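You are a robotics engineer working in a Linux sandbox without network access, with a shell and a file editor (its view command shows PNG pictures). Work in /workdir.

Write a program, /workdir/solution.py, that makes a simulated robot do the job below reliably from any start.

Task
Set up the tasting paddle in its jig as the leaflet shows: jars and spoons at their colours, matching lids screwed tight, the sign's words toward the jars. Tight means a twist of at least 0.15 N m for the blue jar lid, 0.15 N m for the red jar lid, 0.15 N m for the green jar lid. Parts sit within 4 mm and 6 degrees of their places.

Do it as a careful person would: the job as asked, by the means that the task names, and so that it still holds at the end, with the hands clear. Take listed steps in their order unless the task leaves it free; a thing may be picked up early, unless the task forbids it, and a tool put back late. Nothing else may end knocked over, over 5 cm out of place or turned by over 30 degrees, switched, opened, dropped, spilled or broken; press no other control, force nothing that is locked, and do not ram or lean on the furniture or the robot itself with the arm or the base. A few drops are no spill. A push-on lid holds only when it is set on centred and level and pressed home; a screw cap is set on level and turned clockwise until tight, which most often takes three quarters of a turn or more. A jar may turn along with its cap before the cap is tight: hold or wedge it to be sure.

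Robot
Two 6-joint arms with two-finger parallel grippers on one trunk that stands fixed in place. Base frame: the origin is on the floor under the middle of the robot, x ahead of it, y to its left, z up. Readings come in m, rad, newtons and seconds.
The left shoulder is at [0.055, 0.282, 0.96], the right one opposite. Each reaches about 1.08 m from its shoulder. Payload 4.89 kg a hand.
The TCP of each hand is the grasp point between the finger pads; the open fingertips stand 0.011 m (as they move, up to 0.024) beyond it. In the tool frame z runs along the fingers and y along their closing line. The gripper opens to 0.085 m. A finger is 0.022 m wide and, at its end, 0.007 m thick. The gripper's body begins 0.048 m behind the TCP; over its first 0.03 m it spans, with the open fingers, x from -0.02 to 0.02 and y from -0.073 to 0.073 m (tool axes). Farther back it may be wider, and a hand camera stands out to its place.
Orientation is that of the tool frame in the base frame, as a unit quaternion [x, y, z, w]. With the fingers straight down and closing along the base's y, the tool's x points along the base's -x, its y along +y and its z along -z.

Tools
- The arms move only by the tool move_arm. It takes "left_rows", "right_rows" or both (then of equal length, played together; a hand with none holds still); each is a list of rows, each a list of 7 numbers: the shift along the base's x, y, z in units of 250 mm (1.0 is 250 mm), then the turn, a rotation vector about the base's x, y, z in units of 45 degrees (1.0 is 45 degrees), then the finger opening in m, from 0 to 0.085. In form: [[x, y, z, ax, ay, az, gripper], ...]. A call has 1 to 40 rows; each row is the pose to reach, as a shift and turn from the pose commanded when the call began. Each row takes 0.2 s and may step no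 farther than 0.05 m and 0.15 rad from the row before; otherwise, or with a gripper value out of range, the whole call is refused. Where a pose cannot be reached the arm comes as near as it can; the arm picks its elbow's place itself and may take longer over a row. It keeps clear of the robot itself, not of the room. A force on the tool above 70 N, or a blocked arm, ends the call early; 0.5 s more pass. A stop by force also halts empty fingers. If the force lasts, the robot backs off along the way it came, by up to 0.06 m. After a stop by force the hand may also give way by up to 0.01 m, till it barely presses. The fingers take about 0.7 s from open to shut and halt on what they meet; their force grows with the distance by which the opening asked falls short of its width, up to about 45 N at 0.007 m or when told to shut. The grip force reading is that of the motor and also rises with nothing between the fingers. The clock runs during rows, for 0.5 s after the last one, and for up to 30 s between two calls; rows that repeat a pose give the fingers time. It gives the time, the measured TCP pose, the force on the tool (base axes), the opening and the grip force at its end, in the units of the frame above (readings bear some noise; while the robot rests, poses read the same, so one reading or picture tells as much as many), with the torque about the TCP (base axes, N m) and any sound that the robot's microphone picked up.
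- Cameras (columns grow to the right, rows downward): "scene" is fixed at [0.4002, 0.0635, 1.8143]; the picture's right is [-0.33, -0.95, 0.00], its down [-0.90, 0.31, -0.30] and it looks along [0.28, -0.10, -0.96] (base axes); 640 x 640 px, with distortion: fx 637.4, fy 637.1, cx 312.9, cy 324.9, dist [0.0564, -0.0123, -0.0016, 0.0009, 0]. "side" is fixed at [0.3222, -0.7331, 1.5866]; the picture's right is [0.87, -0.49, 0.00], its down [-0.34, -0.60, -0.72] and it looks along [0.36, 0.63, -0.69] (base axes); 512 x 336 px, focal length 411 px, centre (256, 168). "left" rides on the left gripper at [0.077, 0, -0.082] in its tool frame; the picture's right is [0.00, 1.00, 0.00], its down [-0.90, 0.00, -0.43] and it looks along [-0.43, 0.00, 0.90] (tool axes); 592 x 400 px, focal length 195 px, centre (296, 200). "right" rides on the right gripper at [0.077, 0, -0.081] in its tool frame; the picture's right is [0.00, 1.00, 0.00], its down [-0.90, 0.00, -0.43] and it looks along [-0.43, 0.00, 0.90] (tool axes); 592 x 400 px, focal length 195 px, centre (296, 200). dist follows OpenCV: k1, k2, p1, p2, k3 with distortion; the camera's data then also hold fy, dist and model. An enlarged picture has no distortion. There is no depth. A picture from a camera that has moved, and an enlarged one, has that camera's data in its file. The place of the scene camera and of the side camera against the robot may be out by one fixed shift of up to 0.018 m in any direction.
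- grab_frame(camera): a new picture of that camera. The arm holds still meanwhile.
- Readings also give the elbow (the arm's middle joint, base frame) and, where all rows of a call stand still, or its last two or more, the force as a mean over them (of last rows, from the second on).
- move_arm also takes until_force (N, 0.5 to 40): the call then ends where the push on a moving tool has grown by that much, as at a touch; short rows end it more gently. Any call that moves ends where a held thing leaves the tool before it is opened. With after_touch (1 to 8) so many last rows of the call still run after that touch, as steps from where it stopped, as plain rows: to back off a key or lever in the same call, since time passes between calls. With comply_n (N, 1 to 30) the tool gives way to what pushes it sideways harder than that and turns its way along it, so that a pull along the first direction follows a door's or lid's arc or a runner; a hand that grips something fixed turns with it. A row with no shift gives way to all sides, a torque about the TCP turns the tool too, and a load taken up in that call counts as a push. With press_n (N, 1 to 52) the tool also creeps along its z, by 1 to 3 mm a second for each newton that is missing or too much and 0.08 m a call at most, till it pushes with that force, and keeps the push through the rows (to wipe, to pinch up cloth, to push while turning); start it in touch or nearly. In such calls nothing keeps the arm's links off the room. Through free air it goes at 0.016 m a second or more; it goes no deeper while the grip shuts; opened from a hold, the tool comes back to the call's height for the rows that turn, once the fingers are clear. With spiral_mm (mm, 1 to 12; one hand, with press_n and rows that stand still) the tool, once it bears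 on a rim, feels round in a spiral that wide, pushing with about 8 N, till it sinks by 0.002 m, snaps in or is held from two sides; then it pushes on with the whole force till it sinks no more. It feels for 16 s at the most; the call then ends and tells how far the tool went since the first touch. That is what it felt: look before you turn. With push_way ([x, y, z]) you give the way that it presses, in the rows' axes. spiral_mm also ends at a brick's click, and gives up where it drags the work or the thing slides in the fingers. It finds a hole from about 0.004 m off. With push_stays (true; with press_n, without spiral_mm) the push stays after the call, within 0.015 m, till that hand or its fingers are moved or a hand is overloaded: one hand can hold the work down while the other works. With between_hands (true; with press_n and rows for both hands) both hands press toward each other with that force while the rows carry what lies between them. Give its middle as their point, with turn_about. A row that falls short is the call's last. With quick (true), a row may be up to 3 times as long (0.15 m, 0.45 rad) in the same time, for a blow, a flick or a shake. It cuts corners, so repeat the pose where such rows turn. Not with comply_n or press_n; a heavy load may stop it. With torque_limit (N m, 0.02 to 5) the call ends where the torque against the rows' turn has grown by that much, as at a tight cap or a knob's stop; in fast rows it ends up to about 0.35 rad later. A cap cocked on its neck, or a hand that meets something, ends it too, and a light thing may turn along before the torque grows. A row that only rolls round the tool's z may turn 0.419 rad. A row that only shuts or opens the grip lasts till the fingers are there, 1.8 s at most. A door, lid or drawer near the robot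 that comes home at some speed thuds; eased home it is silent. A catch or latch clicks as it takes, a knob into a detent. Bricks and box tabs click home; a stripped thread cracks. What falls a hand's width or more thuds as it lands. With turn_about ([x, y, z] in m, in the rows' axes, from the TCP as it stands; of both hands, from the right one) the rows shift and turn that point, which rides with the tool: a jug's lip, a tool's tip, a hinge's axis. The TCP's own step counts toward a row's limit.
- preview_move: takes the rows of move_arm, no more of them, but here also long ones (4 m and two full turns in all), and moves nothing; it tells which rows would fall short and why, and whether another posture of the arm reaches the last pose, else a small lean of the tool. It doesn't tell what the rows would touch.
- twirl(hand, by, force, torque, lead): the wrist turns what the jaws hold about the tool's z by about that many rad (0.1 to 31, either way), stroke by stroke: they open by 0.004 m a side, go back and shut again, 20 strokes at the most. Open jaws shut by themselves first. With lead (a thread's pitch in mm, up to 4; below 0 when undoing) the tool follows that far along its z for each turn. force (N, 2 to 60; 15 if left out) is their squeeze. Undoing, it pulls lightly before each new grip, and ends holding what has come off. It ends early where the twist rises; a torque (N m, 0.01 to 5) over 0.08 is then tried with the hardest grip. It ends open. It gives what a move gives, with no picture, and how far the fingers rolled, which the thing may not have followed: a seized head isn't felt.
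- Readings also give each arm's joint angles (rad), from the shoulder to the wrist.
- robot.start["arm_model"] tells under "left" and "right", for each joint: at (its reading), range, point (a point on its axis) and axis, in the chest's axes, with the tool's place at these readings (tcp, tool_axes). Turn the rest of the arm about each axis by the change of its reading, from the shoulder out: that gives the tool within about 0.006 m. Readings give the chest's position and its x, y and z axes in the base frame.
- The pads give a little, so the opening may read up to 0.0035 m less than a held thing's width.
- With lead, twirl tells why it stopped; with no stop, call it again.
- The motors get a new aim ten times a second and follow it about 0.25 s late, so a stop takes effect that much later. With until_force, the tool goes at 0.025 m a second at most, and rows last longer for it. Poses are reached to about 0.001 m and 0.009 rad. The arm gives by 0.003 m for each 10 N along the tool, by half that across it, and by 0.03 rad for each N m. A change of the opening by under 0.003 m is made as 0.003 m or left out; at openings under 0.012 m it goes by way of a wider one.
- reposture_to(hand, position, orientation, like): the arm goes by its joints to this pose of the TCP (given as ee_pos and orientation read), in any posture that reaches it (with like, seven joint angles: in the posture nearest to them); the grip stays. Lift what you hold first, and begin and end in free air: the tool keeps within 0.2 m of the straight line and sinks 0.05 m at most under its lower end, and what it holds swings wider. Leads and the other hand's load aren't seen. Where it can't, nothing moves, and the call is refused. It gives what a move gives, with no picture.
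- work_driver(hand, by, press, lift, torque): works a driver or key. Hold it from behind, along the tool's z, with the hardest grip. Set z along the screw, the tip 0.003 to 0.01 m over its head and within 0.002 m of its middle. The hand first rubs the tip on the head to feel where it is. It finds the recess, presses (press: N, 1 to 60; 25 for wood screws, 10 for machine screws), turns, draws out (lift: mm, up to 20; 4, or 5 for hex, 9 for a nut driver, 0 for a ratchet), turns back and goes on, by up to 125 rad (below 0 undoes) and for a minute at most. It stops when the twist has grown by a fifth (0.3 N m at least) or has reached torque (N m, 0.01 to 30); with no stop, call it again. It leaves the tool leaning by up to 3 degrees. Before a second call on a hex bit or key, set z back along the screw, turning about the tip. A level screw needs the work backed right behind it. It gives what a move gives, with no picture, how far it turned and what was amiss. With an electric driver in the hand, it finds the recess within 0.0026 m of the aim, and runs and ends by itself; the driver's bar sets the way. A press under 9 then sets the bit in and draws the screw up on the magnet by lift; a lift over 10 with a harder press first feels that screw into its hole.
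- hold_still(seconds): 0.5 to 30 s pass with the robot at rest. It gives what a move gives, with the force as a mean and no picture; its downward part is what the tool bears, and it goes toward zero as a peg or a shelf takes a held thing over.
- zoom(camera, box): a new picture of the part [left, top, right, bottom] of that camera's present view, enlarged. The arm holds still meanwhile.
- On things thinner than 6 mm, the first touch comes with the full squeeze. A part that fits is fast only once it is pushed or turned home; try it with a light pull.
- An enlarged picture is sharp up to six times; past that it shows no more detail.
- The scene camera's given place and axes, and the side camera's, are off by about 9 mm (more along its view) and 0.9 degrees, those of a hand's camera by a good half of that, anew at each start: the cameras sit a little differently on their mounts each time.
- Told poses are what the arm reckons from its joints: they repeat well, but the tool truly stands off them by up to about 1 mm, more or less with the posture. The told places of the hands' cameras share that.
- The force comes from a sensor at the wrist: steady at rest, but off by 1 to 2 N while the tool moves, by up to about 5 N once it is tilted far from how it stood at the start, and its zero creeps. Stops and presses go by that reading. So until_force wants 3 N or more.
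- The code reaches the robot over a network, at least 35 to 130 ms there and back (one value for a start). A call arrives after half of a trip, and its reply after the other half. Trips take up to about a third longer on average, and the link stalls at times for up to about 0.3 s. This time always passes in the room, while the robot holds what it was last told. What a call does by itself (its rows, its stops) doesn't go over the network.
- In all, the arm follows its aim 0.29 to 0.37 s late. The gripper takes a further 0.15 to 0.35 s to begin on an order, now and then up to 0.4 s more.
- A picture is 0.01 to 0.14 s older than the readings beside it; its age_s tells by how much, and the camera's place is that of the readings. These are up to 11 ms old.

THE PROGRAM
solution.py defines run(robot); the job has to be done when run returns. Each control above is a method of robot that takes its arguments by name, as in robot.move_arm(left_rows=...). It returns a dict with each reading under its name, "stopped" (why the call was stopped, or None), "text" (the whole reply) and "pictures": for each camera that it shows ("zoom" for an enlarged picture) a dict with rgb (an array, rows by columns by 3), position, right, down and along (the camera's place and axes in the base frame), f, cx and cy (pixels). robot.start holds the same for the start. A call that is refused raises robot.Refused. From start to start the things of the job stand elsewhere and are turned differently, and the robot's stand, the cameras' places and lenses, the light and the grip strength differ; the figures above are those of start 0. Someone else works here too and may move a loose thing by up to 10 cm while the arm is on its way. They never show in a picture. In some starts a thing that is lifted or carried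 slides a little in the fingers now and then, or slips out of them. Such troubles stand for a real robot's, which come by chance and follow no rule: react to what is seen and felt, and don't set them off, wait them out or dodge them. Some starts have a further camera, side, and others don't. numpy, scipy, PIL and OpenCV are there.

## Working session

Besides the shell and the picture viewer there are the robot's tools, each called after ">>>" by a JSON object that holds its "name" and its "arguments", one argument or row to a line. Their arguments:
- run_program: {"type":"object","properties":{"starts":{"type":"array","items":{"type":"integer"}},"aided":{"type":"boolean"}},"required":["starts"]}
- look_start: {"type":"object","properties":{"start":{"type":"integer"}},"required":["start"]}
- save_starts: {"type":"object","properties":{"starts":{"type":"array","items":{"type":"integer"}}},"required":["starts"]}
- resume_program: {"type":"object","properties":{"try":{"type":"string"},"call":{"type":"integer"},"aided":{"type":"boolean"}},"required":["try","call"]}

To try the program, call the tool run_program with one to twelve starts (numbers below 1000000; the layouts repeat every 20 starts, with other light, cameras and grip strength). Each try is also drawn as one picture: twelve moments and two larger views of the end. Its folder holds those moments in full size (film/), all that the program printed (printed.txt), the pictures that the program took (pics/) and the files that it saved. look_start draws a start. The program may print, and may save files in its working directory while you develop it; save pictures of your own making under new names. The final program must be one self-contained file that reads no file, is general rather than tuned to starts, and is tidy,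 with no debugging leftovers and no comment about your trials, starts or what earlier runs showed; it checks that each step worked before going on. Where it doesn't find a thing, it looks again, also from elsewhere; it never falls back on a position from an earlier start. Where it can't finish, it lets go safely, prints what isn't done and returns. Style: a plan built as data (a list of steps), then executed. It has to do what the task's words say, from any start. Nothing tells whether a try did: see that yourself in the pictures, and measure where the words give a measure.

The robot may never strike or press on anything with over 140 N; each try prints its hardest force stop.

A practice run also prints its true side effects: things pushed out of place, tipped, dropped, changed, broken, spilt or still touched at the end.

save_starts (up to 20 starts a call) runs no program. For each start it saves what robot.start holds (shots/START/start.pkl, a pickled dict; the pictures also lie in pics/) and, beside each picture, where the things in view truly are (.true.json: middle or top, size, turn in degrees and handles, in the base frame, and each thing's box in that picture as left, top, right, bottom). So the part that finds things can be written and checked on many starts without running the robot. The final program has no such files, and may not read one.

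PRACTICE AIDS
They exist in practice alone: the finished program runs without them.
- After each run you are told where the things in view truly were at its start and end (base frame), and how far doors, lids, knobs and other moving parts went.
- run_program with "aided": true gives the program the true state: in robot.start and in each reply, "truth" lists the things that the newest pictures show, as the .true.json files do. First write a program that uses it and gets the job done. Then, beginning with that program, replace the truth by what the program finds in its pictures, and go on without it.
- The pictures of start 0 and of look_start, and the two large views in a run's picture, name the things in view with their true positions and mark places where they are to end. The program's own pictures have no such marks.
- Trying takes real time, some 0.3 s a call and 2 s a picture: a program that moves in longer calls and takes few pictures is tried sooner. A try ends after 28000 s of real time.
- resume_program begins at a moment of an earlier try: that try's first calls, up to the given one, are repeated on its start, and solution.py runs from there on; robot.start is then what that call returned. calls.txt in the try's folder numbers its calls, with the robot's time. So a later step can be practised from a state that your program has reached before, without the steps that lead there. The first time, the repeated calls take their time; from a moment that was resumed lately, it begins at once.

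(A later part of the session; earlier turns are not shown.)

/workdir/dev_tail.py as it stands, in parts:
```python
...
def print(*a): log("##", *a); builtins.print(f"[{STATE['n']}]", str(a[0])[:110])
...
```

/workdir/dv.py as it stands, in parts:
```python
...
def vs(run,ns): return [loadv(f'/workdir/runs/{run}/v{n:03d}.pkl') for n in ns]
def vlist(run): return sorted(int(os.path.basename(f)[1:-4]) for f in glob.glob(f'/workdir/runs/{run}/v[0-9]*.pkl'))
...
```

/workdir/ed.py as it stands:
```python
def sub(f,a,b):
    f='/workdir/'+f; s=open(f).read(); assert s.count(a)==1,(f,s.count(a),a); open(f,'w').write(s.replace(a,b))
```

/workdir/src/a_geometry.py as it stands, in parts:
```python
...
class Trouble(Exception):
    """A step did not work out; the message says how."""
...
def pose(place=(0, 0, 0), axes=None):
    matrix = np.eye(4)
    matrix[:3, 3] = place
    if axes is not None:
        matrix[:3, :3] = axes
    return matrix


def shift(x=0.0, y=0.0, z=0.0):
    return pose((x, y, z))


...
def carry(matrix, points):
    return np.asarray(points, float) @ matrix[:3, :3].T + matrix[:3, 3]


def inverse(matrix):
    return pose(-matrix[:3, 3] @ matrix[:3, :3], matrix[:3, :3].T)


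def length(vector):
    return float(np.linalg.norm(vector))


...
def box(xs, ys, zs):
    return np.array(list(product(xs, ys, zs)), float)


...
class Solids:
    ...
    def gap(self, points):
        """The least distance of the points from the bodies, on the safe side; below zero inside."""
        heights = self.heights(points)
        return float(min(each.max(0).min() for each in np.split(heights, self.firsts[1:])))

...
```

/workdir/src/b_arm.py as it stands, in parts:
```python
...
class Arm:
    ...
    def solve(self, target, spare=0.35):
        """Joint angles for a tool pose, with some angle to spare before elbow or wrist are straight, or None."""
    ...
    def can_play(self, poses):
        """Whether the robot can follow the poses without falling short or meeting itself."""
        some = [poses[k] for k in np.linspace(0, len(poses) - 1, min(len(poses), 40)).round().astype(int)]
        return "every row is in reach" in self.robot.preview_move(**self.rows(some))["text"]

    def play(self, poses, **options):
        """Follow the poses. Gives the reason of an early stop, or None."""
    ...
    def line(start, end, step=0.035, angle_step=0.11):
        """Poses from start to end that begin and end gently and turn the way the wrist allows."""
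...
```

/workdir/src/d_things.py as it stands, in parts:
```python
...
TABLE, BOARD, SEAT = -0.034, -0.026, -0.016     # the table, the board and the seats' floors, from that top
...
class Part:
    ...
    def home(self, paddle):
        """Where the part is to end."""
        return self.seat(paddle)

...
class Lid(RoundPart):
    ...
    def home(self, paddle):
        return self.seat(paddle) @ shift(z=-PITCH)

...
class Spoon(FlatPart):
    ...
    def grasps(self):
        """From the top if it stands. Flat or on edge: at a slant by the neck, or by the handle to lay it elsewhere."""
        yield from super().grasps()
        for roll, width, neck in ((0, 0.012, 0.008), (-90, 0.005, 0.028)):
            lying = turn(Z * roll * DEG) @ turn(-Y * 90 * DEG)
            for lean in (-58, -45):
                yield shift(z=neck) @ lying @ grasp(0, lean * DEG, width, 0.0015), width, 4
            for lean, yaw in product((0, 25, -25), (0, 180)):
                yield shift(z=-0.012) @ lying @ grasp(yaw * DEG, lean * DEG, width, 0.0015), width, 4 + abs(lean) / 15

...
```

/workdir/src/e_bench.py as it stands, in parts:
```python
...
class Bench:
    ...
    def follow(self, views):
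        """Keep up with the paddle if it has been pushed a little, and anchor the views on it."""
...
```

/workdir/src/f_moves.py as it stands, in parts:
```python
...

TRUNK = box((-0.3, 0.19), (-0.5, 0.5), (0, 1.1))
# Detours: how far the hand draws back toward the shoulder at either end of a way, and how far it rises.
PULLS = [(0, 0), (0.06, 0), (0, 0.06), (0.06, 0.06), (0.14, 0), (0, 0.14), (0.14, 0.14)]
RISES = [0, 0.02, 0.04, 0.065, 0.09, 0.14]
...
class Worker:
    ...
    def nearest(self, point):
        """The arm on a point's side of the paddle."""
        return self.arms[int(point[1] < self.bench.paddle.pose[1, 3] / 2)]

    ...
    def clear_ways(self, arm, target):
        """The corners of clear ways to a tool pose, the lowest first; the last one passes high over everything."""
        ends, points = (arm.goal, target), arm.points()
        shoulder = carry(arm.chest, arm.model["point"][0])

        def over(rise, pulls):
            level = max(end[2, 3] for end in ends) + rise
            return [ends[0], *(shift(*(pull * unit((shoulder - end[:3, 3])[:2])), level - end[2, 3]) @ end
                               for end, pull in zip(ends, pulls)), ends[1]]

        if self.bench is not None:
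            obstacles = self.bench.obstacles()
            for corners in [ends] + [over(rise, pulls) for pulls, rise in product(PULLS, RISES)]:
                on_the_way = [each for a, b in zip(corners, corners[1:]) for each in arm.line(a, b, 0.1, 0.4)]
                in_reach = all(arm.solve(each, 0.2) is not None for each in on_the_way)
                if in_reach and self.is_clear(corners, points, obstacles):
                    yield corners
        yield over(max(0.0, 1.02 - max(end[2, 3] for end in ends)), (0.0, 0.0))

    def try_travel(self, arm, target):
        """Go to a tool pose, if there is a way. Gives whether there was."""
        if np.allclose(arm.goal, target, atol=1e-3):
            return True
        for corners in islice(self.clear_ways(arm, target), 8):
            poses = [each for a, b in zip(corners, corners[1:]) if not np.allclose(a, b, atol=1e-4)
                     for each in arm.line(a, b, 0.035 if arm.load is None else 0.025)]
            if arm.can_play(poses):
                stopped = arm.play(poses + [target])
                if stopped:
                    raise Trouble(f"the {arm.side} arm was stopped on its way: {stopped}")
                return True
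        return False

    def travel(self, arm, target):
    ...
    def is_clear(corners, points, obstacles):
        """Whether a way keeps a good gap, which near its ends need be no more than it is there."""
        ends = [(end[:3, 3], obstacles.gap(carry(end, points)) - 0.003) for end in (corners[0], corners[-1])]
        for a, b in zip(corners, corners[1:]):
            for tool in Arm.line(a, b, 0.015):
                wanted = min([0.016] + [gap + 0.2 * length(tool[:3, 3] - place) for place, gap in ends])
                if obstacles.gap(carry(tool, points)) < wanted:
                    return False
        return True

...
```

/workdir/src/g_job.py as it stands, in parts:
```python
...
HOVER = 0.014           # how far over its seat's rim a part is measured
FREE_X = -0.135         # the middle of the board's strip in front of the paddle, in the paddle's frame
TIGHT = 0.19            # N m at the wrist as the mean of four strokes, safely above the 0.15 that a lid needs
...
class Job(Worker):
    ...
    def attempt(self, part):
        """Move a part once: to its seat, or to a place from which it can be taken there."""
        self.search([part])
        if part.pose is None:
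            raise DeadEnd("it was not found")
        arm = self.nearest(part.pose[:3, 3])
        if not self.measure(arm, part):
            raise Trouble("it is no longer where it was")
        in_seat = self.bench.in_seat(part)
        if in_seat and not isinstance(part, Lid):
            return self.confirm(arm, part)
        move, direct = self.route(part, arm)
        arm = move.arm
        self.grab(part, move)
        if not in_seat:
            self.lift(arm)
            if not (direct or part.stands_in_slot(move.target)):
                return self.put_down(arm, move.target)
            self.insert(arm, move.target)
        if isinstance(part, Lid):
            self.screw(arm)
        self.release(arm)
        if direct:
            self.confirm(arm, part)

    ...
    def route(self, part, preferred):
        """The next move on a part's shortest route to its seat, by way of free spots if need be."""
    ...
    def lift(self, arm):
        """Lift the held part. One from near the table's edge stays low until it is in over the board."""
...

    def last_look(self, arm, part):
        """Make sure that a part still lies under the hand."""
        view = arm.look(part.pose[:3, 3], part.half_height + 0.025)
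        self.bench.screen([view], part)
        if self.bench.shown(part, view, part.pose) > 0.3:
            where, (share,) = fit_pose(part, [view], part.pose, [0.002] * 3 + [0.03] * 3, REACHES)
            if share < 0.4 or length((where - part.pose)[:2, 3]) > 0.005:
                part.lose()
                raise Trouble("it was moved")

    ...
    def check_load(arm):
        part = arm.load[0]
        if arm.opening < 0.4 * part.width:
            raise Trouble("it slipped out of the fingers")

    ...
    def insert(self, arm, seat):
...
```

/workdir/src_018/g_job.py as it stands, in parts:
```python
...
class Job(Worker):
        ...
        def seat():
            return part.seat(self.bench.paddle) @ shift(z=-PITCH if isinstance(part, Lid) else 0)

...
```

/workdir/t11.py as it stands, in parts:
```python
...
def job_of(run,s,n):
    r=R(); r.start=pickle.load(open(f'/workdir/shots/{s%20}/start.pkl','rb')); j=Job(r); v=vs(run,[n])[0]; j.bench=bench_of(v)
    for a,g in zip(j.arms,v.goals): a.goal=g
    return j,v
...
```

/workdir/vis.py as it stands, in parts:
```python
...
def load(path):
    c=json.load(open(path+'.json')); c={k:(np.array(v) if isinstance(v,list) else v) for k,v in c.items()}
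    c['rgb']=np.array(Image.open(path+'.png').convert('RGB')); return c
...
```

```bash
cd /workdir && cat dev_tail.py; sed -n 140,165p runs/032_start4005/calls.txt; grep -l -E "left the tool|slipped" runs/*/printed.txt | while read f; do echo "$f: $(grep -E 'left the tool|slipped' $f | cut -c1-90 | tr '\n' '|')"; done
```

```text
# ---- development only
import pickle, time, traceback, builtins
np.set_printoptions(precision=4, suppress=True, linewidth=200)
TRUTH, STATE = {}, {"n": 0, "t": 0, "job": None}
TN = {'jar': '%s sample jar', 'lid': '%s jar lid', 'spoon': '%s tasting spoon'}
def tname(p): return 'tasting sign' if p.name == 'sign' else TN[p.name.split()[1]] % p.colour
LOG = open("log.txt", "w")
def log(*a): builtins.print(f"[{STATE['n']} {STATE['t']:.0f}]", *a, file=LOG, flush=True)
def print(*a): log("##", *a); builtins.print(f"[{STATE['n']}]", str(a[0])[:110])
def mm(v): return (np.asarray(v) * 1e3).round(1)
def err(part, where):
    t = TRUTH.get(tname(part))
    if t is None or where is None: return None if where is None else (where[:3, 3].round(4), round(tilt_of(where) / DEG, 1))
    return f"{where[:3,3].round(3)} err {mm(where[:3,3]-t['centre'])} tilt {tilt_of(where)/DEG:.1f}/{t['tilt']}"
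class Spy:
    def __init__(s, r): s.r, s.start, s.Refused = r, r.start, r.Refused
    def __getattr__(s, k):
        def call(**kw):
            STATE["n"] += 1
            r = getattr(s.r, k)(**kw)
            STATE["t"] = r.get("t", STATE["t"])
            for t in r.get("truth") or []: TRUTH[t["name"]] = t
            if k == "preview_move":
                if "every row" not in r["text"]: log("  preview", r["text"][:170])
                return r
            if r.get("stopped") or r.get("sound") or "push_way" in kw or "spiral_mm" in kw: log("  !", k, {a: b for a, b in kw.items() if 'rows' not in a}, (r.get("stopped") or '')[:75], r.get("sound") or '', [l for l in r["text"].split("\n") if 'spiral' in l or 'felt' in l or 'touch' in l][:1] if "spiral_mm" in kw else '')
            return r
        return call
def wrap(cls, name, after=None, before=None):
    f = getattr(cls, name)
    def g(self, *a, **k):
        if before: before(self, *a)
        r = f(self, *a, **k)
        if after: after(self, r, *a)
        return r
    setattr(cls, name, g)
def _look(arm, view, *a):
    view.n = STATE["n"]
    ok, jpg = cv2.imencode('.png', view.rgb[..., ::-1])
    b = STATE["job"].bench
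    d = {k: v for k, v in view.__dict__.items() if k not in ('rgb', 'maps', 'screen')}
    d.update(png=jpg.tobytes(), side=arm.side, truth=dict(TRUTH), goals=[a.goal for a in STATE["job"].arms], opens=[a.opening for a in STATE["job"].arms],
             loads=[a.load and (a.load[0].name, a.load[1]) for a in STATE["job"].arms],
             bench=b and dict(paddle=b.paddle.pose, rows=b.paddle.rows, holders={n: carry(p.slot, p.holder) for n, p in b.parts.items() if p.slot is not None}, parts={n: (p.pose, p.seated) for n, p in b.parts.items()}))
    pickle.dump(d, open(f"v{STATE['n']:03d}.pkl", "wb"))
wrap(Arm, "look", _look)
wrap(Worker, "calibrate", lambda s, r, arm: log("calib", arm.side, r and r.pose[:3, 3], r and round(yaw_of(r.pose) / DEG, 2), mm(arm.mount_error[:3, 3]), arm.white))
wrap(Bench, "settle", lambda s, r, part, where: log("  at", part.name, err(part, where)))
wrap(Job, "route", lambda s, r, part, *a: log("route", part.name, r[0].arm.side, "no", r[0].number, "lean", round(tilt_of(r[0].grasp @ pointing()) / DEG), "pick yaw", round(yaw_of(r[0].origin @ r[0].grasp @ pointing()) / DEG), "place yaw", round(yaw_of(r[0].target @ r[0].grasp @ pointing()) / DEG), "open", round(r[0].opening, 3), "direct" if r[1] else f"relay {r[0].target[:3, 3]} {r[0].target[:3, 2].round(1)}"))
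wrap(Job, "watch", lambda s, r, *a: log("  witness", r and r.side, r and r.goal[:3, 3], r and round(yaw_of(r.goal @ pointing()) / DEG)))
def _ml0(s, arm, w): STATE["held"] = arm.load[1]
def _ml(s, r, arm, w):
    d = arm.load[1] @ inverse(STATE["held"])
    log("  held", arm.load[0].name, "shift", mm(arm.load[1][:3, 3] - STATE["held"][:3, 3]), "rot", (rotation_vector(d) / DEG).round(1), err(arm.load[0], arm.goal @ arm.load[1]), STATE.get("shares"))
wrap(Job, "measure_load", _ml, _ml0)
_fp = fit_pose
def fit_pose(model, views, *a, **k):
    r = _fp(model, views, *a, **k)
    STATE["shares"] = np.round(r[1], 2)
    if isinstance(model, Paddle): STATE.setdefault("anch", []).append(f"{mm((r[0]-a[0])[:3,3])} {np.round(r[1],2)}")
    elif traceback.extract_stack(limit=2)[0].name == "is_home": log("confirm", model.name, mm((r[0]-a[0])[:3,3]), round(tilt_of(r[0])/DEG,1), STATE["shares"], err(model, r[0]))
    return r
def _an(s, r, v, *a): log("    anchor", getattr(v, "n", ""), STATE["anch"][-2:])
wrap(Bench, "anchor", _an)
wrap(Arm, "close_on", lambda s, r, w: r or log("  closed on", s.opening))
wrap(Job, "lift", lambda s, r, arm: log("  lifted", mm((arm.goal @ arm.load[1] - arm.origin)[:3, 3])))
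wrap(Job, "last_look", lambda s, r, arm, part: log("  last look", STATE.get("shares")))
wrap(Job, "lower", lambda s, r, arm, seat: log("  lowered", r, mm((arm.measured @ arm.load[1])[:3, 3] - seat[:3, 3]), arm.read("ft_force")))
def _cf0(s, arm, part): pass
def _fo(s, r, v): log("    follow", STATE["anch"][-1], s.paddle.pose[:3, 3])
wrap(Bench, "follow", _fo)
def _play(arm, r, poses):
    if r == "the arm fell short": log("  SHORT", arm.side, poses[-1][:3, 3], arm.measured[:3, 3])
    if STATE.get("screw"): log("    stroke", len(poses), round(yaw_of(arm.goal @ pointing()) / DEG), arm.measured[:3, 3], arm.read("ft_force"), arm.read("wrist_torque")[2], round(arm.opening, 4))
wrap(Arm, "play", _play)
def _sc1(s, r, arm): STATE["screw"] = False
wrap(Job, "screw", _sc1, lambda s, arm: STATE.update(screw=True))
wrap(Job, "let_go", None, lambda s: STATE.update(screw=False))
_ji = Job.__init__
def _init(s, robot): _ji(s, robot); STATE["job"] = s
Job.__init__ = _init
_run = run
def run(robot):
    for t in robot.start.get("truth") or []: TRUTH[t["name"]] = t
    t0 = time.time()
    try: _run(Spy(robot))
    except Exception: log(traceback.format_exc()); builtins.print(traceback.format_exc()[-500:])
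    log("real", round(time.time() - t0), "cpu", round(time.process_time()))

def slots_from(B, holders):
    for n, body in holders.items():
        p = B.parts[n]; a = p.holder - p.holder.mean(0); b = body - body.mean(0)
        R = Rotation.align_vectors(b, a)[0].as_matrix(); p.slot = pose(body.mean(0) - R @ p.holder.mean(0), R)
def restore(robot, rundir, start_no, n):
    import glob, os
    st = pickle.load(open(f"/workdir/shots/{start_no % 20}/start.pkl", "rb"))
    now = robot.start
    files = [f for f in sorted(glob.glob(f"/workdir/runs/{rundir}/v[0-9]*.pkl")) if int(os.path.basename(f)[1:-4]) <= n]
    ds = [pickle.load(open(f, "rb")) for f in files]
    spy = Spy(robot); spy.start = st
    job = Job(spy); STATE["n"] = n
    b = ds[-1]["bench"]; job.bench = B = Bench(Paddle(b["paddle"].copy(), list(b["rows"]))); slots_from(B, b["holders"])
    for k, (p, s) in b["parts"].items(): B.parts[k].pose, B.parts[k].seated = p, s
    for i, arm in enumerate(job.arms):
        d = [d for d in ds if d["side"] == arm.side][-1]
        arm.mount = inverse(d["goals"][i]) @ d["told"]; arm.mount_error = inverse(d["told"]) @ d["pose"]; arm.white = d["white"]
        arm.reading = now; arm.goal = arm.measured
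        ld = ds[-1]["loads"][i]
        arm.load = ld and (B.parts[ld[0]], ld[1]); arm.grip = 0.0 if ld else min(arm.opening, .085)
    return job
140 286.8 s zoom
141 287.1 s preview_move
142 291.4 s move_arm
143 291.5 s zoom
144 296.9 s preview_move
145 303.2 s move_arm
146 303.3 s zoom
147 303.5 s preview_move
148 307.4 s move_arm
149 307.5 s zoom
150 313.3 s preview_move
151 317.2 s move_arm
152 317.4 s preview_move
153 321.3 s move_arm
154 321.4 s zoom
155 321.6 s preview_move
156 325.5 s move_arm
157 325.6 s zoom
158 328.9 s preview_move
159 333.0 s move_arm
160 333.3 s preview_move
161 338.6 s move_arm
162 338.7 s zoom
163 338.9 s preview_move
164 342.2 s move_arm
165 342.3 s zoom
runs/014_start4/printed.txt: [162 476]   ! move_arm {} stopped in row 5 (left hand): the held thing left the tool; the |[162 476] blue jar: the left arm was stopped on its way: stopped in row 5 (left hand): the|[327 956]   ! move_arm {} stopped in row 7 (left hand): the held thing left the tool; the |[328 962] red jar: it slipped out of the fingers|[420 1220]   ! move_arm {} stopped in row 7 (left hand): the held thing left the tool; the|[421 1226] red jar: it slipped out of the fingers|[883 2551] Not done: red jar (it slipped out of the fingers).|
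runs/017_start16/printed.txt: [207] blue lid: it slipped out of the fingers|
runs/017_start18/printed.txt: [217] blue lid: it slipped out of the fingers|
runs/017_start3/printed.txt: [103] blue jar: the left arm was stopped on its way: stopped in row 7 (left hand): the hel|
runs/019_start28/printed.txt: [358] blue spoon: it slipped out of the fingers|[416] red spoon: the right arm was stopped on its way: the held thing left the tool (chaos|
runs/020_start13/printed.txt: [85] blue jar: the left arm was stopped on its way: the held thing left the tool (chaos)|[176] green jar: the left arm was stopped on its way: the held thing left the tool (chaos)|[239] blue lid: the right arm was stopped on its way: the held thing left the tool (chaos)|[373] green lid: the right arm was stopped on its way: the held thing left the tool (chaos|
runs/020_start16/printed.txt: [163] green jar: the left arm was stopped on its way: the held thing left the tool (chaos)|[226] blue lid: the left arm was stopped on its way: the held thing left the tool (chaos)|[306] red lid: the right arm was stopped on its way: the held thing left the tool (chaos)|
runs/020_start18/printed.txt: [101] blue jar: the left arm was stopped on its way: the held thing left the tool (chaos)|[190] green jar: the left arm was stopped on its way: the held thing left the tool (chaos)|[405] blue lid: the right arm was stopped on its way: the held thing left the tool (chaos)|[489] blue lid: the left arm was stopped on its way: stopped in row 22 (left hand): the he|[565] red lid: the right arm was stopped on its way: the held thing left the tool (chaos)|
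runs/020_start2/printed.txt: [95] blue jar: the left arm was stopped on its way: the held thing left the tool (chaos)|[205] green jar: it slipped out of the fingers|[275] blue lid: the left arm was stopped on its way: the held thing left the tool (chaos)|[424] green lid: the right arm was stopped on its way: the held thing left the tool (chaos|
runs/020_start5/printed.txt: [85] blue jar: the left arm was stopped on its way: the held thing left the tool (chaos)|[193] green jar: the left arm was stopped on its way: the held thing left the tool (chaos)|[303] red lid: the right arm was stopped on its way: the held thing left the tool (chaos)|[377] green lid: the right arm was stopped on its way: the held thing left the tool (chaos|
runs/020_start7/printed.txt: [156] green jar: it slipped out of the fingers|[271] red lid: the right arm was stopped on its way: the held thing left the tool (chaos)|
runs/021_start28/printed.txt: [360] blue spoon: the right arm was stopped on its way: the held thing left the tool (chao|[393] red spoon: the right arm was stopped on its way: the held thing left the tool (chaos|[458] green spoon: the right arm was stopped on its way: the held thing left the tool (cha|
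runs/022_start28/printed.txt: [397] blue spoon: the right arm was stopped on its way: the held thing left the tool (chao|[601] red spoon: it slipped out of the fingers|
runs/023_start28/printed.txt: [397] blue spoon: the right arm was stopped on its way: the held thing left the tool (chao|[547] green spoon: the right arm was stopped on its way: stopped in row 5 (right hand): th|
runs/024_start28/printed.txt: [397] blue spoon: the right arm was stopped on its way: the held thing left the tool (chao|[548] red spoon: the right arm was stopped on its way: stopped in row 20 (right hand): the|
runs/025_start1002/printed.txt: red jar: the left arm was stopped on its way: stopped in row 5 (left hand): the held thing|green jar: the left arm was stopped on its way: stopped in row 3 (left hand): the held thi|
runs/025_start1018/printed.txt: blue jar: it slipped out of the fingers|
runs/029_start1002/printed.txt: [92] blue jar: the left arm was stopped on its way: stopped in row 7 (left hand): the held|
runs/029_start2019/printed.txt: [320] green lid: the right arm was stopped on its way: stopped in row 7 (right hand): the |
runs/030_start2033/printed.txt: [144] green jar: the left arm was stopped on its way: stopped in row 5 (left hand): the he|
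runs/031_start3018/printed.txt: blue jar: the left arm was stopped on its way: stopped in row 10 (left hand): the held thi|
runs/032_start4005/printed.txt: red jar: the left arm was stopped on its way: stopped in row 22 (left hand): the held thin|
runs/032_start4013/printed.txt: red jar: it slipped out of the fingers|
```

```bash
cd /workdir && cat dv.py t39.py x2.py ed.py | head -150; ls runs | tr '\n' ' ' | cut -c1-3000
```

```text
import os; os.environ["OMP_NUM_THREADS"]=os.environ["OPENBLAS_NUM_THREADS"]="1"
import glob,pickle,os,sys
from PIL import Image
exec(''.join(open(f).read() for f in sorted(glob.glob('/workdir/src/*.py'))))
np.set_printoptions(precision=4,suppress=True,linewidth=200)
from vis import sheet,pk
def draw(view,outline,T,col=(255,255,0),im=None,r=1):
    im=view.rgb.copy() if im is None else im
    if len(outline.points)==0: return im
    p=carry(T,outline.points)
    for u,ok in zip(view.project(p),view.sees(p)):
        if abs(u).max()<3000: cv2.circle(im,(int(round(u[0]*8)),int(round(u[1]*8))),r*8,col if ok else (255,0,255),-1,cv2.LINE_AA,3)
    return im
def rectv(view,T,xs,ys,res):
    A,B=np.meshgrid(np.arange(xs[1],xs[0],-res)-res/2,np.arange(ys[1],ys[0],-res)-res/2,indexing='ij')
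    uv=view.project(carry(T,np.stack([A,B,0*A],-1))).astype(np.float32)
    return cv2.remap(view.rgb,uv,None,cv2.INTER_CUBIC),view.frames(uv)
DS=['008_start0','008_start7','009_start2','009_start4','009_start12','009_start19']
cv2.setNumThreads(1)
def loadv(path):
    d=pickle.load(open(path,'rb'));v=View.__new__(View);v.__dict__.update(d);v.maps={};v.screen=None
    v.rgb=cv2.imdecode(np.frombuffer(d['png'],np.uint8),1)[...,::-1].copy();return v
def bench_of(v):
    b=v.bench;B=Bench(Paddle(b['paddle'].copy(),list(b['rows'])));slots_from(B,b['holders'])
    for n,(p,s) in b['parts'].items(): B.parts[n].pose,B.parts[n].seated=p,s
    return B
def vs(run,ns): return [loadv(f'/workdir/runs/{run}/v{n:03d}.pkl') for n in ns]
def vlist(run): return sorted(int(os.path.basename(f)[1:-4]) for f in glob.glob(f'/workdir/runs/{run}/v[0-9]*.pkl'))
def vsheet(run,ns,out='/workdir/tmp/a.png',cols=4,scale=.64):
    ims=[]
    for n,v in zip(ns,vs(run,ns)):
        im=v.rgb.copy();cv2.putText(im,f'{n} {v.side}',(5,24),0,.8,(255,255,0),2);ims.append(im)
    sheet(ims,out,cols,scale)

def slots_from(B, holders):
    for n, body in holders.items():
        p = B.parts[n]; a = p.holder - p.holder.mean(0); b = body - body.mean(0)
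        R = Rotation.align_vectors(b, a)[0].as_matrix(); p.slot = pose(body.mean(0) - R @ p.holder.mean(0), R)
from dv import *
import json
def pic(p):
    d=json.load(open(p+'.json')); d['rgb']=np.array(Image.open(p+'.png').convert('RGB')); return d
if __name__=='__main__':
  for n in ('006_scene','021_side','000_scene','000_side'):
    d=pic('runs/025_start1019/pics/'+n); v=View(d); P=Paddle.find(v); print(n,P and (P.pose[:3,3],yaw_of(P.pose)/DEG,P.rows))
    for c in COLOUR_LEVELS: print('  ',c,[(v.on_level(m,PADDLE_LEVEL)[:2].round(3).tolist(),int(a*1e6)) for m,a in v.blobs(c,PADDLE_LEVEL)][:12])
  im=Image.open('runs/025_start1019/pics/006_scene.png'); im.resize((im.width*2,im.height*2),Image.LANCZOS).save('tmp/a.png')

# ---- chaos: let parts fall on purpose
DROPS = {}      # name -> list of metres carried before the fingers open
_play0 = Arm.play
def _chaos(arm, poses, **o):
    if arm.load is None or o or not DROPS.get(arm.load[0].name) or STATE.get("screw"): return _play0(arm, poses, **o)
    todo = DROPS[arm.load[0].name]; last = arm.goal
    for k, p in enumerate(poses):
        todo[0] -= length((p - last)[:3, 3]); last = p
        if todo[0] <= 0:
            todo.pop(0); r = _play0(arm, poses[:k + 1])
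            if r: return r
            log("CHAOS drop", arm.load[0].name, (arm.goal @ arm.load[1])[:3, 3])
            arm.grip = arm.opening + 0.012; _play0(arm, [arm.goal] * 3); _play0(arm, [shift(z=.03) @ arm.goal, shift(z=.06) @ arm.goal]); arm.grip = 0.0; _play0(arm, [arm.goal] * 3)
            return "the held thing left the tool (chaos)"
    return _play0(arm, poses)
Arm.play = _chaos
def finish(job, names):
    t0 = time.time()
    try:
        for n in names:
            try: job.install(n)
            except Trouble as e: print("NOT DONE", n, e)
        job.clear_hands()
    except Exception: log(traceback.format_exc()); builtins.print(traceback.format_exc()[-500:])
    log("real", round(time.time() - t0), "cpu", round(time.process_time()))
def lay(job, name, x, y, yaw, lean):
    part = job.bench.parts[name]; arm = job.arms[1]
    job.measure(arm, part); move, _ = job.route(part, arm); job.grab(part, move); job.lift(arm)
    part.taken = []
    where = job.bench.paddle.pose @ shift(x, y, BOARD + .055) @ turn(Z * yaw * DEG) @ turn(Y * lean * DEG)
    ok = job.try_travel(arm, where @ inverse(arm.load[1])) or job.try_travel(arm, where @ turn(Z * np.pi) @ inverse(arm.load[1]))
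    log("LAY", name, ok); arm.set_grip(.05); arm.go(shift(z=.1) @ arm.goal); arm.load = None; part.pose = where; part.lose()
def run(robot):
    job = restore(robot, "018_start28", 28, 340)
    job.bench.parts["green lid"].seated = True
    lay(job, "red spoon", -.05, -.22, 100, -25); lay(job, "green spoon", -.13, -.12, -150, 25)
    DROPS.update({"blue spoon": [0.09]})
    finish(job, ["blue spoon", "red spoon", "green spoon"])
def sub(f,a,b):
    f='/workdir/'+f; s=open(f).read(); assert s.count(a)==1,(f,s.count(a),a); open(f,'w').write(s.replace(a,b))
002_start0 003_start9 004_start9 005_start9 006_start9 007_start9 008_start0 008_start2 008_start7 009_start12 009_start19 009_start2 009_start4 010_start9 011_start9 012_start9 013_start9 014_start0 014_start13 014_start2 014_start4 014_start7 014_start9 015_start4 016_start0 016_start13 016_start2 016_start4 016_start5 016_start7 016_start8 016_start9 017_start1 017_start10 017_start11 017_start12 017_start14 017_start15 017_start16 017_start17 017_start18 017_start3 017_start6 017_start7 018_start20 018_start22 018_start23 018_start24 018_start25 018_start27 018_start28 018_start33 018_start36 018_start37 018_start38 018_start39 019_start28 020_start13 020_start16 020_start18 020_start2 020_start5 020_start7 021_start28 022_start28 023_start28 024_start28 025_start1000 025_start1002 025_start1004 025_start1005 025_start1007 025_start1009 025_start1011 025_start1012 025_start1013 025_start1016 025_start1018 025_start1019 029_start1002 029_start1019 029_start2001 029_start2004 029_start2008 029_start2009 029_start2010 029_start2015 029_start2019 029_start2022 029_start2028 029_start2031 030_start2003 030_start2006 030_start2007 030_start2014 030_start2016 030_start2017 030_start2018 030_start2020 030_start2025 030_start2028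 030_start2032 030_start2033 031_start3001 031_start3002 031_start3003 031_start3006 031_start3007 031_start3008 031_start3010 031_start3014 031_start3016 031_start3017 031_start3018 031_start3019 032_start4000 032_start4002 032_start4004 032_start4005 032_start4007 032_start4009 032_start4011 032_start4012 032_start4013 032_start4015 032_start4018 032_start4019 
```

```bash
cd /workdir && cp -r src src_032 && cp solution.py solution_032.py
cat t11.py; cat tr.py; ls runs/030_start2033 | head -20; grep -n -A14 "green jar" runs/030_start2033/log.txt | sed -n 1,90p | cut -c1-210
```

```text
from dv import *
class R: pass
def job_of(run,s,n):
    r=R(); r.start=pickle.load(open(f'/workdir/shots/{s%20}/start.pkl','rb')); j=Job(r); v=vs(run,[n])[0]; j.bench=bench_of(v)
    for a,g in zip(j.arms,v.goals): a.goal=g
    return j,v
if __name__=='__main__':
  for run,s in (('014_start7',7),('014_start0',0)):
    for n in vlist(run):
        j,v=job_of(run,s,n) if n==vlist(run)[0] else (j,vs(run,[n])[0])
        i=int(v.side=='right')
        e=inverse(v.goals[i]@j.arms[i].mount)@v.told
        d=(v.told@inverse(j.arms[i].mount)-v.goals[i])[:3,3]
        if length(d)>.0015: print(run,n,v.side,v.goals[i][:3,3],(d*1e3).round(1),(rotation_vector(e)/DEG).round(1), (lambda q: q is not None and q[3].round(2))(j.arms[i].solve(v.goals[i])))
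        if n>330: break
import json,glob,pickle,numpy as np
def truth(i):
    T={}
    for f in sorted(glob.glob(f'shots/{i}/pics/*.true.json')):
        for t in json.load(open(f))['things']: T.setdefault(t['name'],t)
    return T
def start(i): return pickle.load(open(f'shots/{i}/start.pkl','rb'))
calls.txt
film
film.png
log.txt
pics
printed.txt
solution.py
v008.pkl
v011.pkl
v014.pkl
v017.pkl
v020.pkl
v023.pkl
v026.pkl
v031.pkl
v034.pkl
v037.pkl
v040.pkl
v043.pkl
v046.pkl
6:[57 90]   at green jar [0.562 0.289 0.774] err [-2.  -0.6  1.2] tilt 0.9/0
7-[65 122]   at blue lid [ 0.529 -0.114  0.755] err [ 0.8 -0.2  0.4] tilt 3.1/0
8-[65 122]   at blue spoon [ 0.762 -0.196  0.8  ] err [-0.5 -0.7  1.6] tilt 0.6/2
9-[65 122]   at red lid [ 0.671 -0.25   0.753] err [ 0.2 -0.3  1. ] tilt 13.5/13
10-[65 122]   at red spoon [ 0.765 -0.076  0.799] err [ 1.7 -0.6  0.8] tilt 2.7/2
11-[65 122]   at green lid [ 0.656 -0.049  0.756] err [0.7 0.4 1.2] tilt 3.3/0
12-[65 122]   at green spoon [ 0.766 -0.135  0.798] err [ 2.7 -0.4  0.3] tilt 3.7/2
13-[73 151]   at blue jar [0.644 0.365 0.774] err [-0.9 -0.7  0.7] tilt 0.4/0
14-[73 151] route blue jar left no 0 lean 0 pick yaw 0 place yaw 0 open 0.062 direct
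15-[77 159]   last look [0.93]
16-[80 167]   lifted [ 0.  0. 31.]
17-[84 177]   witness right [0.5402 0.0496 1.0115] 45
18-[86 177]     anchor 85 ['[-1.7 -0.6  1.1] [0.93]', '[-1.8 -0.6  1.2] [0.93]']
19-[86 177]     anchor 86 ['[ 1.4  0.5 -0.5] [0.98]', '[ 1.8  0.9 -0.9] [0.96]']
20-[86 177]   held blue jar shift [-0.1 -0.3  0.6] rot [ 0.1  0.6 -0. ] [0.694 0.202 0.813] err [-0.2  0.2  1. ] tilt 0.6/0 [0.98 0.79]
--
41:[135 268]   at green jar [0.563 0.289 0.774] err [-1.1 -0.8  0.7] tilt 0.2/0
42:[135 268] route green jar left no 0 lean 0 pick yaw 0 place yaw 0 open 0.062 direct
43-[139 275]   last look [0.97]
44-[142 283]   lifted [ 0.  0. 31.]
45-[144 285]   ! move_arm {} stopped in row 5 (left hand): the held thing left the tool; the commanded p  
46:[144 285] ## green jar: the left arm was stopped on its way: stopped in row 5 (left hand): the held thing left the tool; the commanded pose is now the measured one
47-[153 298]   at sign [0.783 0.382 0.803] err [ 0.  -3.   2.8] tilt 1.5/2
48:[153 298]   at green jar [0.568 0.34  0.772] err [-0.4 -1.2  1.8] tilt 90.8/90
49:[159 314]   at green jar [0.567 0.34  0.771] err [-0.9 -0.5  1. ] tilt 90.0/90
50:[159 314] route green jar left no 7 lean 45 pick yaw 85 place yaw 0 open 0.062 direct
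51-[163 324]   last look [0.95]
52-[166 331]   lifted [ 0.  0. 31.]
53-[171 348]   witness right [ 0.4995 -0.1469  1.0516] 45
54-[173 348]     anchor 172 ['[-1.3  0.1  0.3] [0.98]', '[-1.4  0.2  0.4] [0.98]']
55-[173 348]     anchor 173 ['[1.  0.2 0.2] [0.97]', '[ 1.5  0.7 -0.4] [0.97]']
56:[173 348]   held green jar shift [-2.  -0.8 -0.2] rot [ 0.2 -1.3 -0.1] [0.695 0.046 0.815] err [-1.1 -1.3  1.2] tilt 1.3/1 [0.87 0.74]
57-[177 360]   ! move_arm {'until_force': 5} stopped in row 18 (left hand): the force on the tool changed by as much as   
58-[177 360]   lowered True [ 0.4 -0.3  1.1] [-1.5  0.1  2.3]
59-[185 371]     anchor 182 ['[-0.7 -0.   0.8] [1.]', '[-0.9  0.   0.9] [1.]']
60-[185 371]     anchor 185 ['[-0.3 -0.5  0.6] [0.85]', '[-0.4 -0.6  0.7] [0.85]']
61-[185 371]     follow [-0.4 -0.6  0.7] [0.85] [0.7099 0.1245 0.7746]
62:[185 371] confirm green jar [ 0.2 -0.1  0.2] 0.6 [0.86 0.8 ] [0.694 0.046 0.784] err [-1.2 -0.5  0.8] tilt 0.6/0
63-[193 385]   at blue lid [ 0.528 -0.114  0.755] err [ 0.5 -0.1 -0.1] tilt 0.5/0
64-[193 385] route blue lid right no 0 lean 0 pick yaw 0 place yaw 0 open 0.064 direct
65-[197 393]   last look [0.95]
66-[201 402]   lifted [46.3 -0.  15. ]
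67-[205 414]   witness left [0.5869 0.3887 1.0484] -60
68-[207 414]     anchor 206 ['[ 0.6  0.3 -0.9] [0.85]', '[ 0.6  0.3 -0.9] [0.85]']
69-[207 414]     anchor 207 ['[-1.4 -1.   1.1] [0.98]', '[-1.4 -1.   1.2] [0.98]']
70-[207 414]   held blue lid shift [ 1.4 -0.6 -0.1] rot [ 0.1  0.5 -0. ] [0.692 0.202 0.832] err [-0.7 -0.1  0.7] tilt 0.6/0 [0.85 0.92]
71-[211 425]   ! move_arm {'until_force': 5} stopped in row 15 (right hand): the force on the tool changed by as much as  
72-[211 425]   lowered True [ 0.1  0.3 -0.1] [-0.3  0.2  1.2]
73-[212 429]     stroke 17 -125 [0.6934 0.2022 0.8257] [-0.5  0.1  4.8] 0.05 0.0457
74-[213 431]     stroke 2 -125 [0.6935 0.2023 0.8257] [-0.5 -0.1  0. ] 0.02 0.0576
75-[215 443]     stroke 52 125 [0.6933 0.204  0.8241] [-0.2 -0.2 -0.2] 0.02 0.0576
76-[216 445]     stroke 2 125 [0.6933 0.204  0.8243] [-0.4  0.1  0.1] 0.02 0.0454
```

```bash
cd /workdir && python - <<'EOF'
from ed import sub
sub('src/f_moves.py','''            for corners in [ends] + [over(rise, pulls) for pulls, rise in product(PULLS, RISES)]:
                on_the_way = [each for a, b in zip(corners, corners[1:]) for each in arm.line(a, b, 0.1, 0.4)]
                in_reach = all(arm.solve(each, 0.2) is not None for each in on_the_way)
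                if in_reach and self.is_clear(corners, points, obstacles):
                    yield corners
        yield over(max(0.0, 1.02 - max(end[2, 3] for end in ends)), (0.0, 0.0))

    def try_travel(self, arm, target):
        """Go to a tool pose, if there is a way. Gives whether there was."""
        if np.allclose(arm.goal, target, atol=1e-3):
            return True
        for corners in islice(self.clear_ways(arm, target), 8):
            poses = [each for a, b in zip(corners, corners[1:]) if not np.allclose(a, b, atol=1e-4)
                     for each in arm.line(a, b, 0.035 if arm.load is None else 0.025)]
            if arm.can_play(poses):
                stopped = arm.play(poses + [target])
                if stopped:
                    raise Trouble(f"the {arm.side} arm was stopped on its way: {stopped}")
                return True
        return False
''','''            yield from self.passable(arm, [ends] + [over(rise, pulls) for pulls, rise in product(PULLS, RISES)])
        yield over(max(0.0, 1.02 - max(end[2, 3] for end in ends)), (0.0, 0.0))

    def passable(self, arm, ways):
        """Those of some ways that are in reach and clear."""
        points, obstacles = arm.points(), self.bench.obstacles()
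        for corners in ways:
            on_the_way = (each for a, b in zip(corners, corners[1:]) for each in arm.line(a, b, 0.1, 0.4))
            in_reach = all(arm.solve(each, 0.2) is not None for each in on_the_way)
            if in_reach and self.is_clear(corners, points, obstacles):
                yield corners

    @staticmethod
    def take_first(arm, ways):
        """Go along the first of some ways that the robot can follow. Gives whether there was one."""
        for corners in islice(ways, 8):
            poses = [each for a, b in zip(corners, corners[1:]) if not np.allclose(a, b, atol=1e-4)
                     for each in arm.line(a, b, 0.035 if arm.load is None else 0.025)]
            if arm.can_play(poses):
                stopped = arm.play(poses + poses[-1:])
                if stopped:
                    raise Trouble(f"the {arm.side} arm was stopped on its way: {stopped}")
                return True
        return False

    def try_travel(self, arm, target):
        """Go to a tool pose, if there is a way. Gives whether there was."""
        return np.allclose(arm.goal, target, atol=1e-3) or self.take_first(arm, self.clear_ways(arm, target))
''')
sub('src/f_moves.py','''        ends, points = (arm.goal, target), arm.points()
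''','''        ends = arm.goal, target
''')
sub('src/f_moves.py','''            obstacles = self.bench.obstacles()
            yield from''','''            yield from''')
sub('src/g_job.py','''    def last_look(self, arm, part):''','''    def low_ways(self, arm, seat):
        """Ways low over the board to the front of a seat, the shortest first, with a bend if need be."""
        (part, held), paddle, obstacles = arm.load, self.bench.paddle.pose, self.bench.obstacles()
        start, end = (carry(inverse(paddle), each[:3, 3]) for each in (arm.goal @ held, seat))
        level, side = BOARD + CARRY + part.sink + part.half_height, np.sign(start[1] - end[1])

        def free(xs, ys):
            tools = (pose(carry(paddle, spot), seat[:3, :3]) @ inverse(held) for spot in box(xs, ys, (level,)))
            return [tool for tool in tools if obstacles.gap(carry(tool, arm.points())) > CLEAR]

        fronts = free((FREE_X + 0.015, FREE_X - 0.01), (end[1], end[1] + 0.04 * side))
        bends = free(FREE_X + np.arange(-1, 5) * 0.02, np.linspace(start[1], end[1], 6)[:-1])
        raised = shift(z=max(0.0, level - start[2])) @ arm.goal
        ways = [[arm.goal, raised, *bend, front] for front in fronts[:2] for bend in [[]] + [[each] for each in bends]]
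        return sorted(ways, key=lambda way: sum(length((a - b)[:3, 3]) + 0.02 for a, b in zip(way, way[1:])))

    def bring_near(self, arm, seat):
        """Carry a round part round, not over, what stands before its seat, so that it can't fall far."""
        part, held = arm.load
        if isinstance(part, RoundPart) and length((arm.goal @ held - seat)[:2, 3]) > 0.13:
            self.take_first(arm, self.passable(arm, self.low_ways(arm, seat)))
            self.check_load(arm)

    def last_look(self, arm, part):''')
sub('src/g_job.py','''            self.insert(arm, move.target)
''','''            self.bring_near(arm, move.target)
            self.insert(arm, move.target)
''')
sub('src/g_job.py','''FREE_X = -0.135 ''','''CARRY = 0.019           # how high over the board a part is carried, beyond the depth of its seat
FREE_X = -0.135 ''')
sub('src/f_moves.py','min([0.016] +','min([CLEAR] +')
sub('src/f_moves.py','''TRUNK = box''','''CLEAR = 0.016       # the gap to keep on the way
TRUNK = box''')
EOF
cat > t43.py <<'EOF'
from t11 import *
import time, sys
from multiprocessing import Pool
RUNS={0:'016_start0',1:'029_start2001',2:'029_start2022',3:'030_start2003',4:'029_start2004',5:'030_start2025',6:'030_start2006',7:'030_start2007',8:'030_start2028',9:'029_start2009',10:'029_start2010',11:'029_start2031',12:'030_start2032',13:'030_start2033',14:'030_start2014',15:'029_start2015',16:'030_start2016',17:'030_start2017',18:'030_start2018',19:'029_start2019'}
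RUNS[0]='030_start2020'
ORDER=sys.argv[1].split(',') if len(sys.argv)>1 else ['blue','red','green']
def one(s):
    run=RUNS[s]
    for n in vlist(run):
        v=vs(run,[n])[0]
        if v.bench and all(p is not None for p,_ in v.bench['parts'].values()): break
    j,v=job_of(run,s,n); out=[]
    for a in j.arms:
        a.reading=dict(a.reading)
    for kind in ('jar','lid'):
        for c in ORDER:
            part=j.bench.parts[f'{c} {kind}']
            move,direct=j.route(part,j.nearest(part.pose[:3,3])); arm=move.arm
            if not direct:
                part.pose=move.target; move,direct=j.route(part,j.nearest(part.pose[:3,3])); arm=move.arm; c=c+'*'
            arm.reading[arm.side+'_opening']=move.width
            arm.goal=move.origin@move.grasp; arm.load=(part,inverse(move.grasp)); arm.origin=move.origin; part.pose=None
            arm.go=lambda end,arm=arm,**k: setattr(arm,'goal',end)
            j.lift(arm)
            t=time.process_time(); d=length((arm.goal@arm.load[1]-move.target)[:2,3])
            if d<=.13: r='near'
            else:
                ways=j.low_ways(arm,move.target); w=next(j.passable(arm,ways),None)
                r=f'NONE/{len(ways)}' if w is None else f'{len(w)-3}b'
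                if w is not None: arm.goal=w[-1]
            t=time.process_time()-t
            hover=shift(z=part.sink+HOVER+(0.008 if kind=='lid' else 0))@move.target@move.grasp
            w=next(j.clear_ways(arm,hover)); top=max((e@arm.load[1])[2,3] for e in w)-part.half_height-j.bench.paddle.pose[2,3]-BOARD
            out.append(f'{c[0]}{c[-1] if c[-1]=="*" else ""}{kind[0]} {r:7s} {t:3.1f}s top{top*1000:3.0f}')
            arm.load=None; part.pose=part.home(j.bench.paddle); part.seated=True
    return f'{s:2d} '+' | '.join(out)
if __name__=='__main__':
    with Pool(4) as p:
        for r in p.imap(one,range(20)): print(r)
EOF
nproc; time python t43.py
```

```text
2
 0 bj near    0.0s top 60 | rj 0b      0.2s top 60 | gj 0b      0.3s top 60 | bl 0b      0.1s top 96 | rl 0b      0.2s top 96 | gl near    0.0s top 96
 1 bj near    0.0s top 60 | rj 1b      1.0s top 60 | gj 0b      0.3s top 60 | bl 0b      0.2s top 76 | rl 1b      0.5s top 76 | gl 1b      1.1s top 76
 2 bj 0b      0.2s top 60 | rj 1b      1.3s top 60 | gj 0b      0.4s top 60 | bl 0b      0.1s top 76 | r*l near    0.0s top 76 | gl 1b      0.3s top 76
 3 bj 1b      0.4s top 60 | rj 0b      0.2s top 60 | gj 0b      0.3s top 60 | bl 0b      0.2s top 76 | rl 1b      0.3s top 76 | gl 1b      1.3s top 76
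 4 bj 0b      0.3s top 60 | rj 1b      1.5s top 60 | gj 0b      0.3s top 60 | bl 0b      0.2s top 96 | rl 1b      1.2s top 96 | gl 1b      0.4s top 96
 5 bj near    0.0s top 60 | rj 1b      0.9s top 60 | gj 0b      0.3s top 60 | bl 0b      0.1s top 76 | rl 1b      0.3s top 76 | gl 1b      1.1s top 76
 6 bj near    0.0s top 60 | rj 1b      1.2s top 60 | gj 0b      0.2s top 60 | bl 0b      0.1s top 76 | rl 1b      0.7s top 76 | gl 1b      0.5s top 76
 7 bj 0b      0.2s top 60 | rj 1b      0.5s top 60 | gj 0b      0.2s top 60 | bl 1b      0.2s top 96 | r*l near    0.0s top 96 | gl 1b      0.8s top 96
 8 bj 0b      0.2s top 60 | rj 0b      0.3s top 60 | gj 0b      0.3s top 60 | bl 0b      0.1s top 76 | rl 1b      0.9s top 76 | gl 1b      0.9s top 76
 9 bj 0b      0.2s top 60 | rj 1b      0.5s top 60 | gj 0b      0.3s top 60 | bl 0b      0.2s top 76 | rl 1b      0.3s top 76 | gl near    0.0s top 76
10 bj near    0.0s top 60 | rj NONE/34 4.0s top 80 | gj 0b      0.3s top 60 | bl 0b      0.2s top 96 | rl 1b      1.8s top 96 | gl near    0.0s top 96
11 bj near    0.0s top 60 | rj NONE/38 6.4s top 81 | gj 0b      0.1s top 60 | bl 0b      0.2s top 76 | rl 1b      1.2s top 76 | gl 1b      0.4s top 76
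12 bj 1b      0.6s top 60 | rj 0b      0.2s top 60 | gj 0b      0.2s top 60 | bl 0b      0.2s top 76 | rl 1b      2.7s top 76 | gl 1b      0.8s top 76
13 bj NONE/20 2.0s top 60 | rj NONE/36 4.5s top 80 | gj 0b      0.2s top 60 | bl 0b      0.2s top 76 | rl 1b      3.9s top 76 | gl near    0.0s top 76
14 bj NONE/18 1.8s top 60 | rj NONE/38 6.6s top 80 | gj 0b      0.2s top 60 | bl 0b      0.1s top 96 | rl NONE/28 2.5s top 96 | gl near    0.0s top 96
15 bj near    0.0s top 60 | rj 1b      0.7s top 60 | gj 0b      0.2s top 60 | bl 1b      0.2s top 96 | rl 1b      0.5s top 96 | gl 1b      0.8s top 96
16 bj near    0.0s top 60 | rj 1b      0.7s top 60 | gj 0b      0.1s top 60 | bl 0b      0.1s top 96 | rl NONE/28 2.5s top 96 | gl 1b      0.2s top 96
17 bj 0b      0.2s top 60 | rj 0b      0.3s top 60 | gj 0b      0.2s top 60 | bl 0b      0.1s top 76 | r*l near    0.0s top 76 | gl 1b      1.0s top 76
18 bj NONE/12 1.2s top 60 | rj NONE/34 2.8s top 80 | gj 0b      0.1s top 60 | bl 1b      0.2s top 76 | rl 1b      2.2s top 76 | gl near    0.0s top 76
19 bj 0b      0.1s top 60 | rj 1b      0.7s top 60 | gj 0b      0.2s top 60 | bl 1b      0.2s top 76 | rl 1b      0.9s top 76 | gl near    0.0s top 76
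real	2m39.655s
user	4m27.966s
sys	0m27.511s
```

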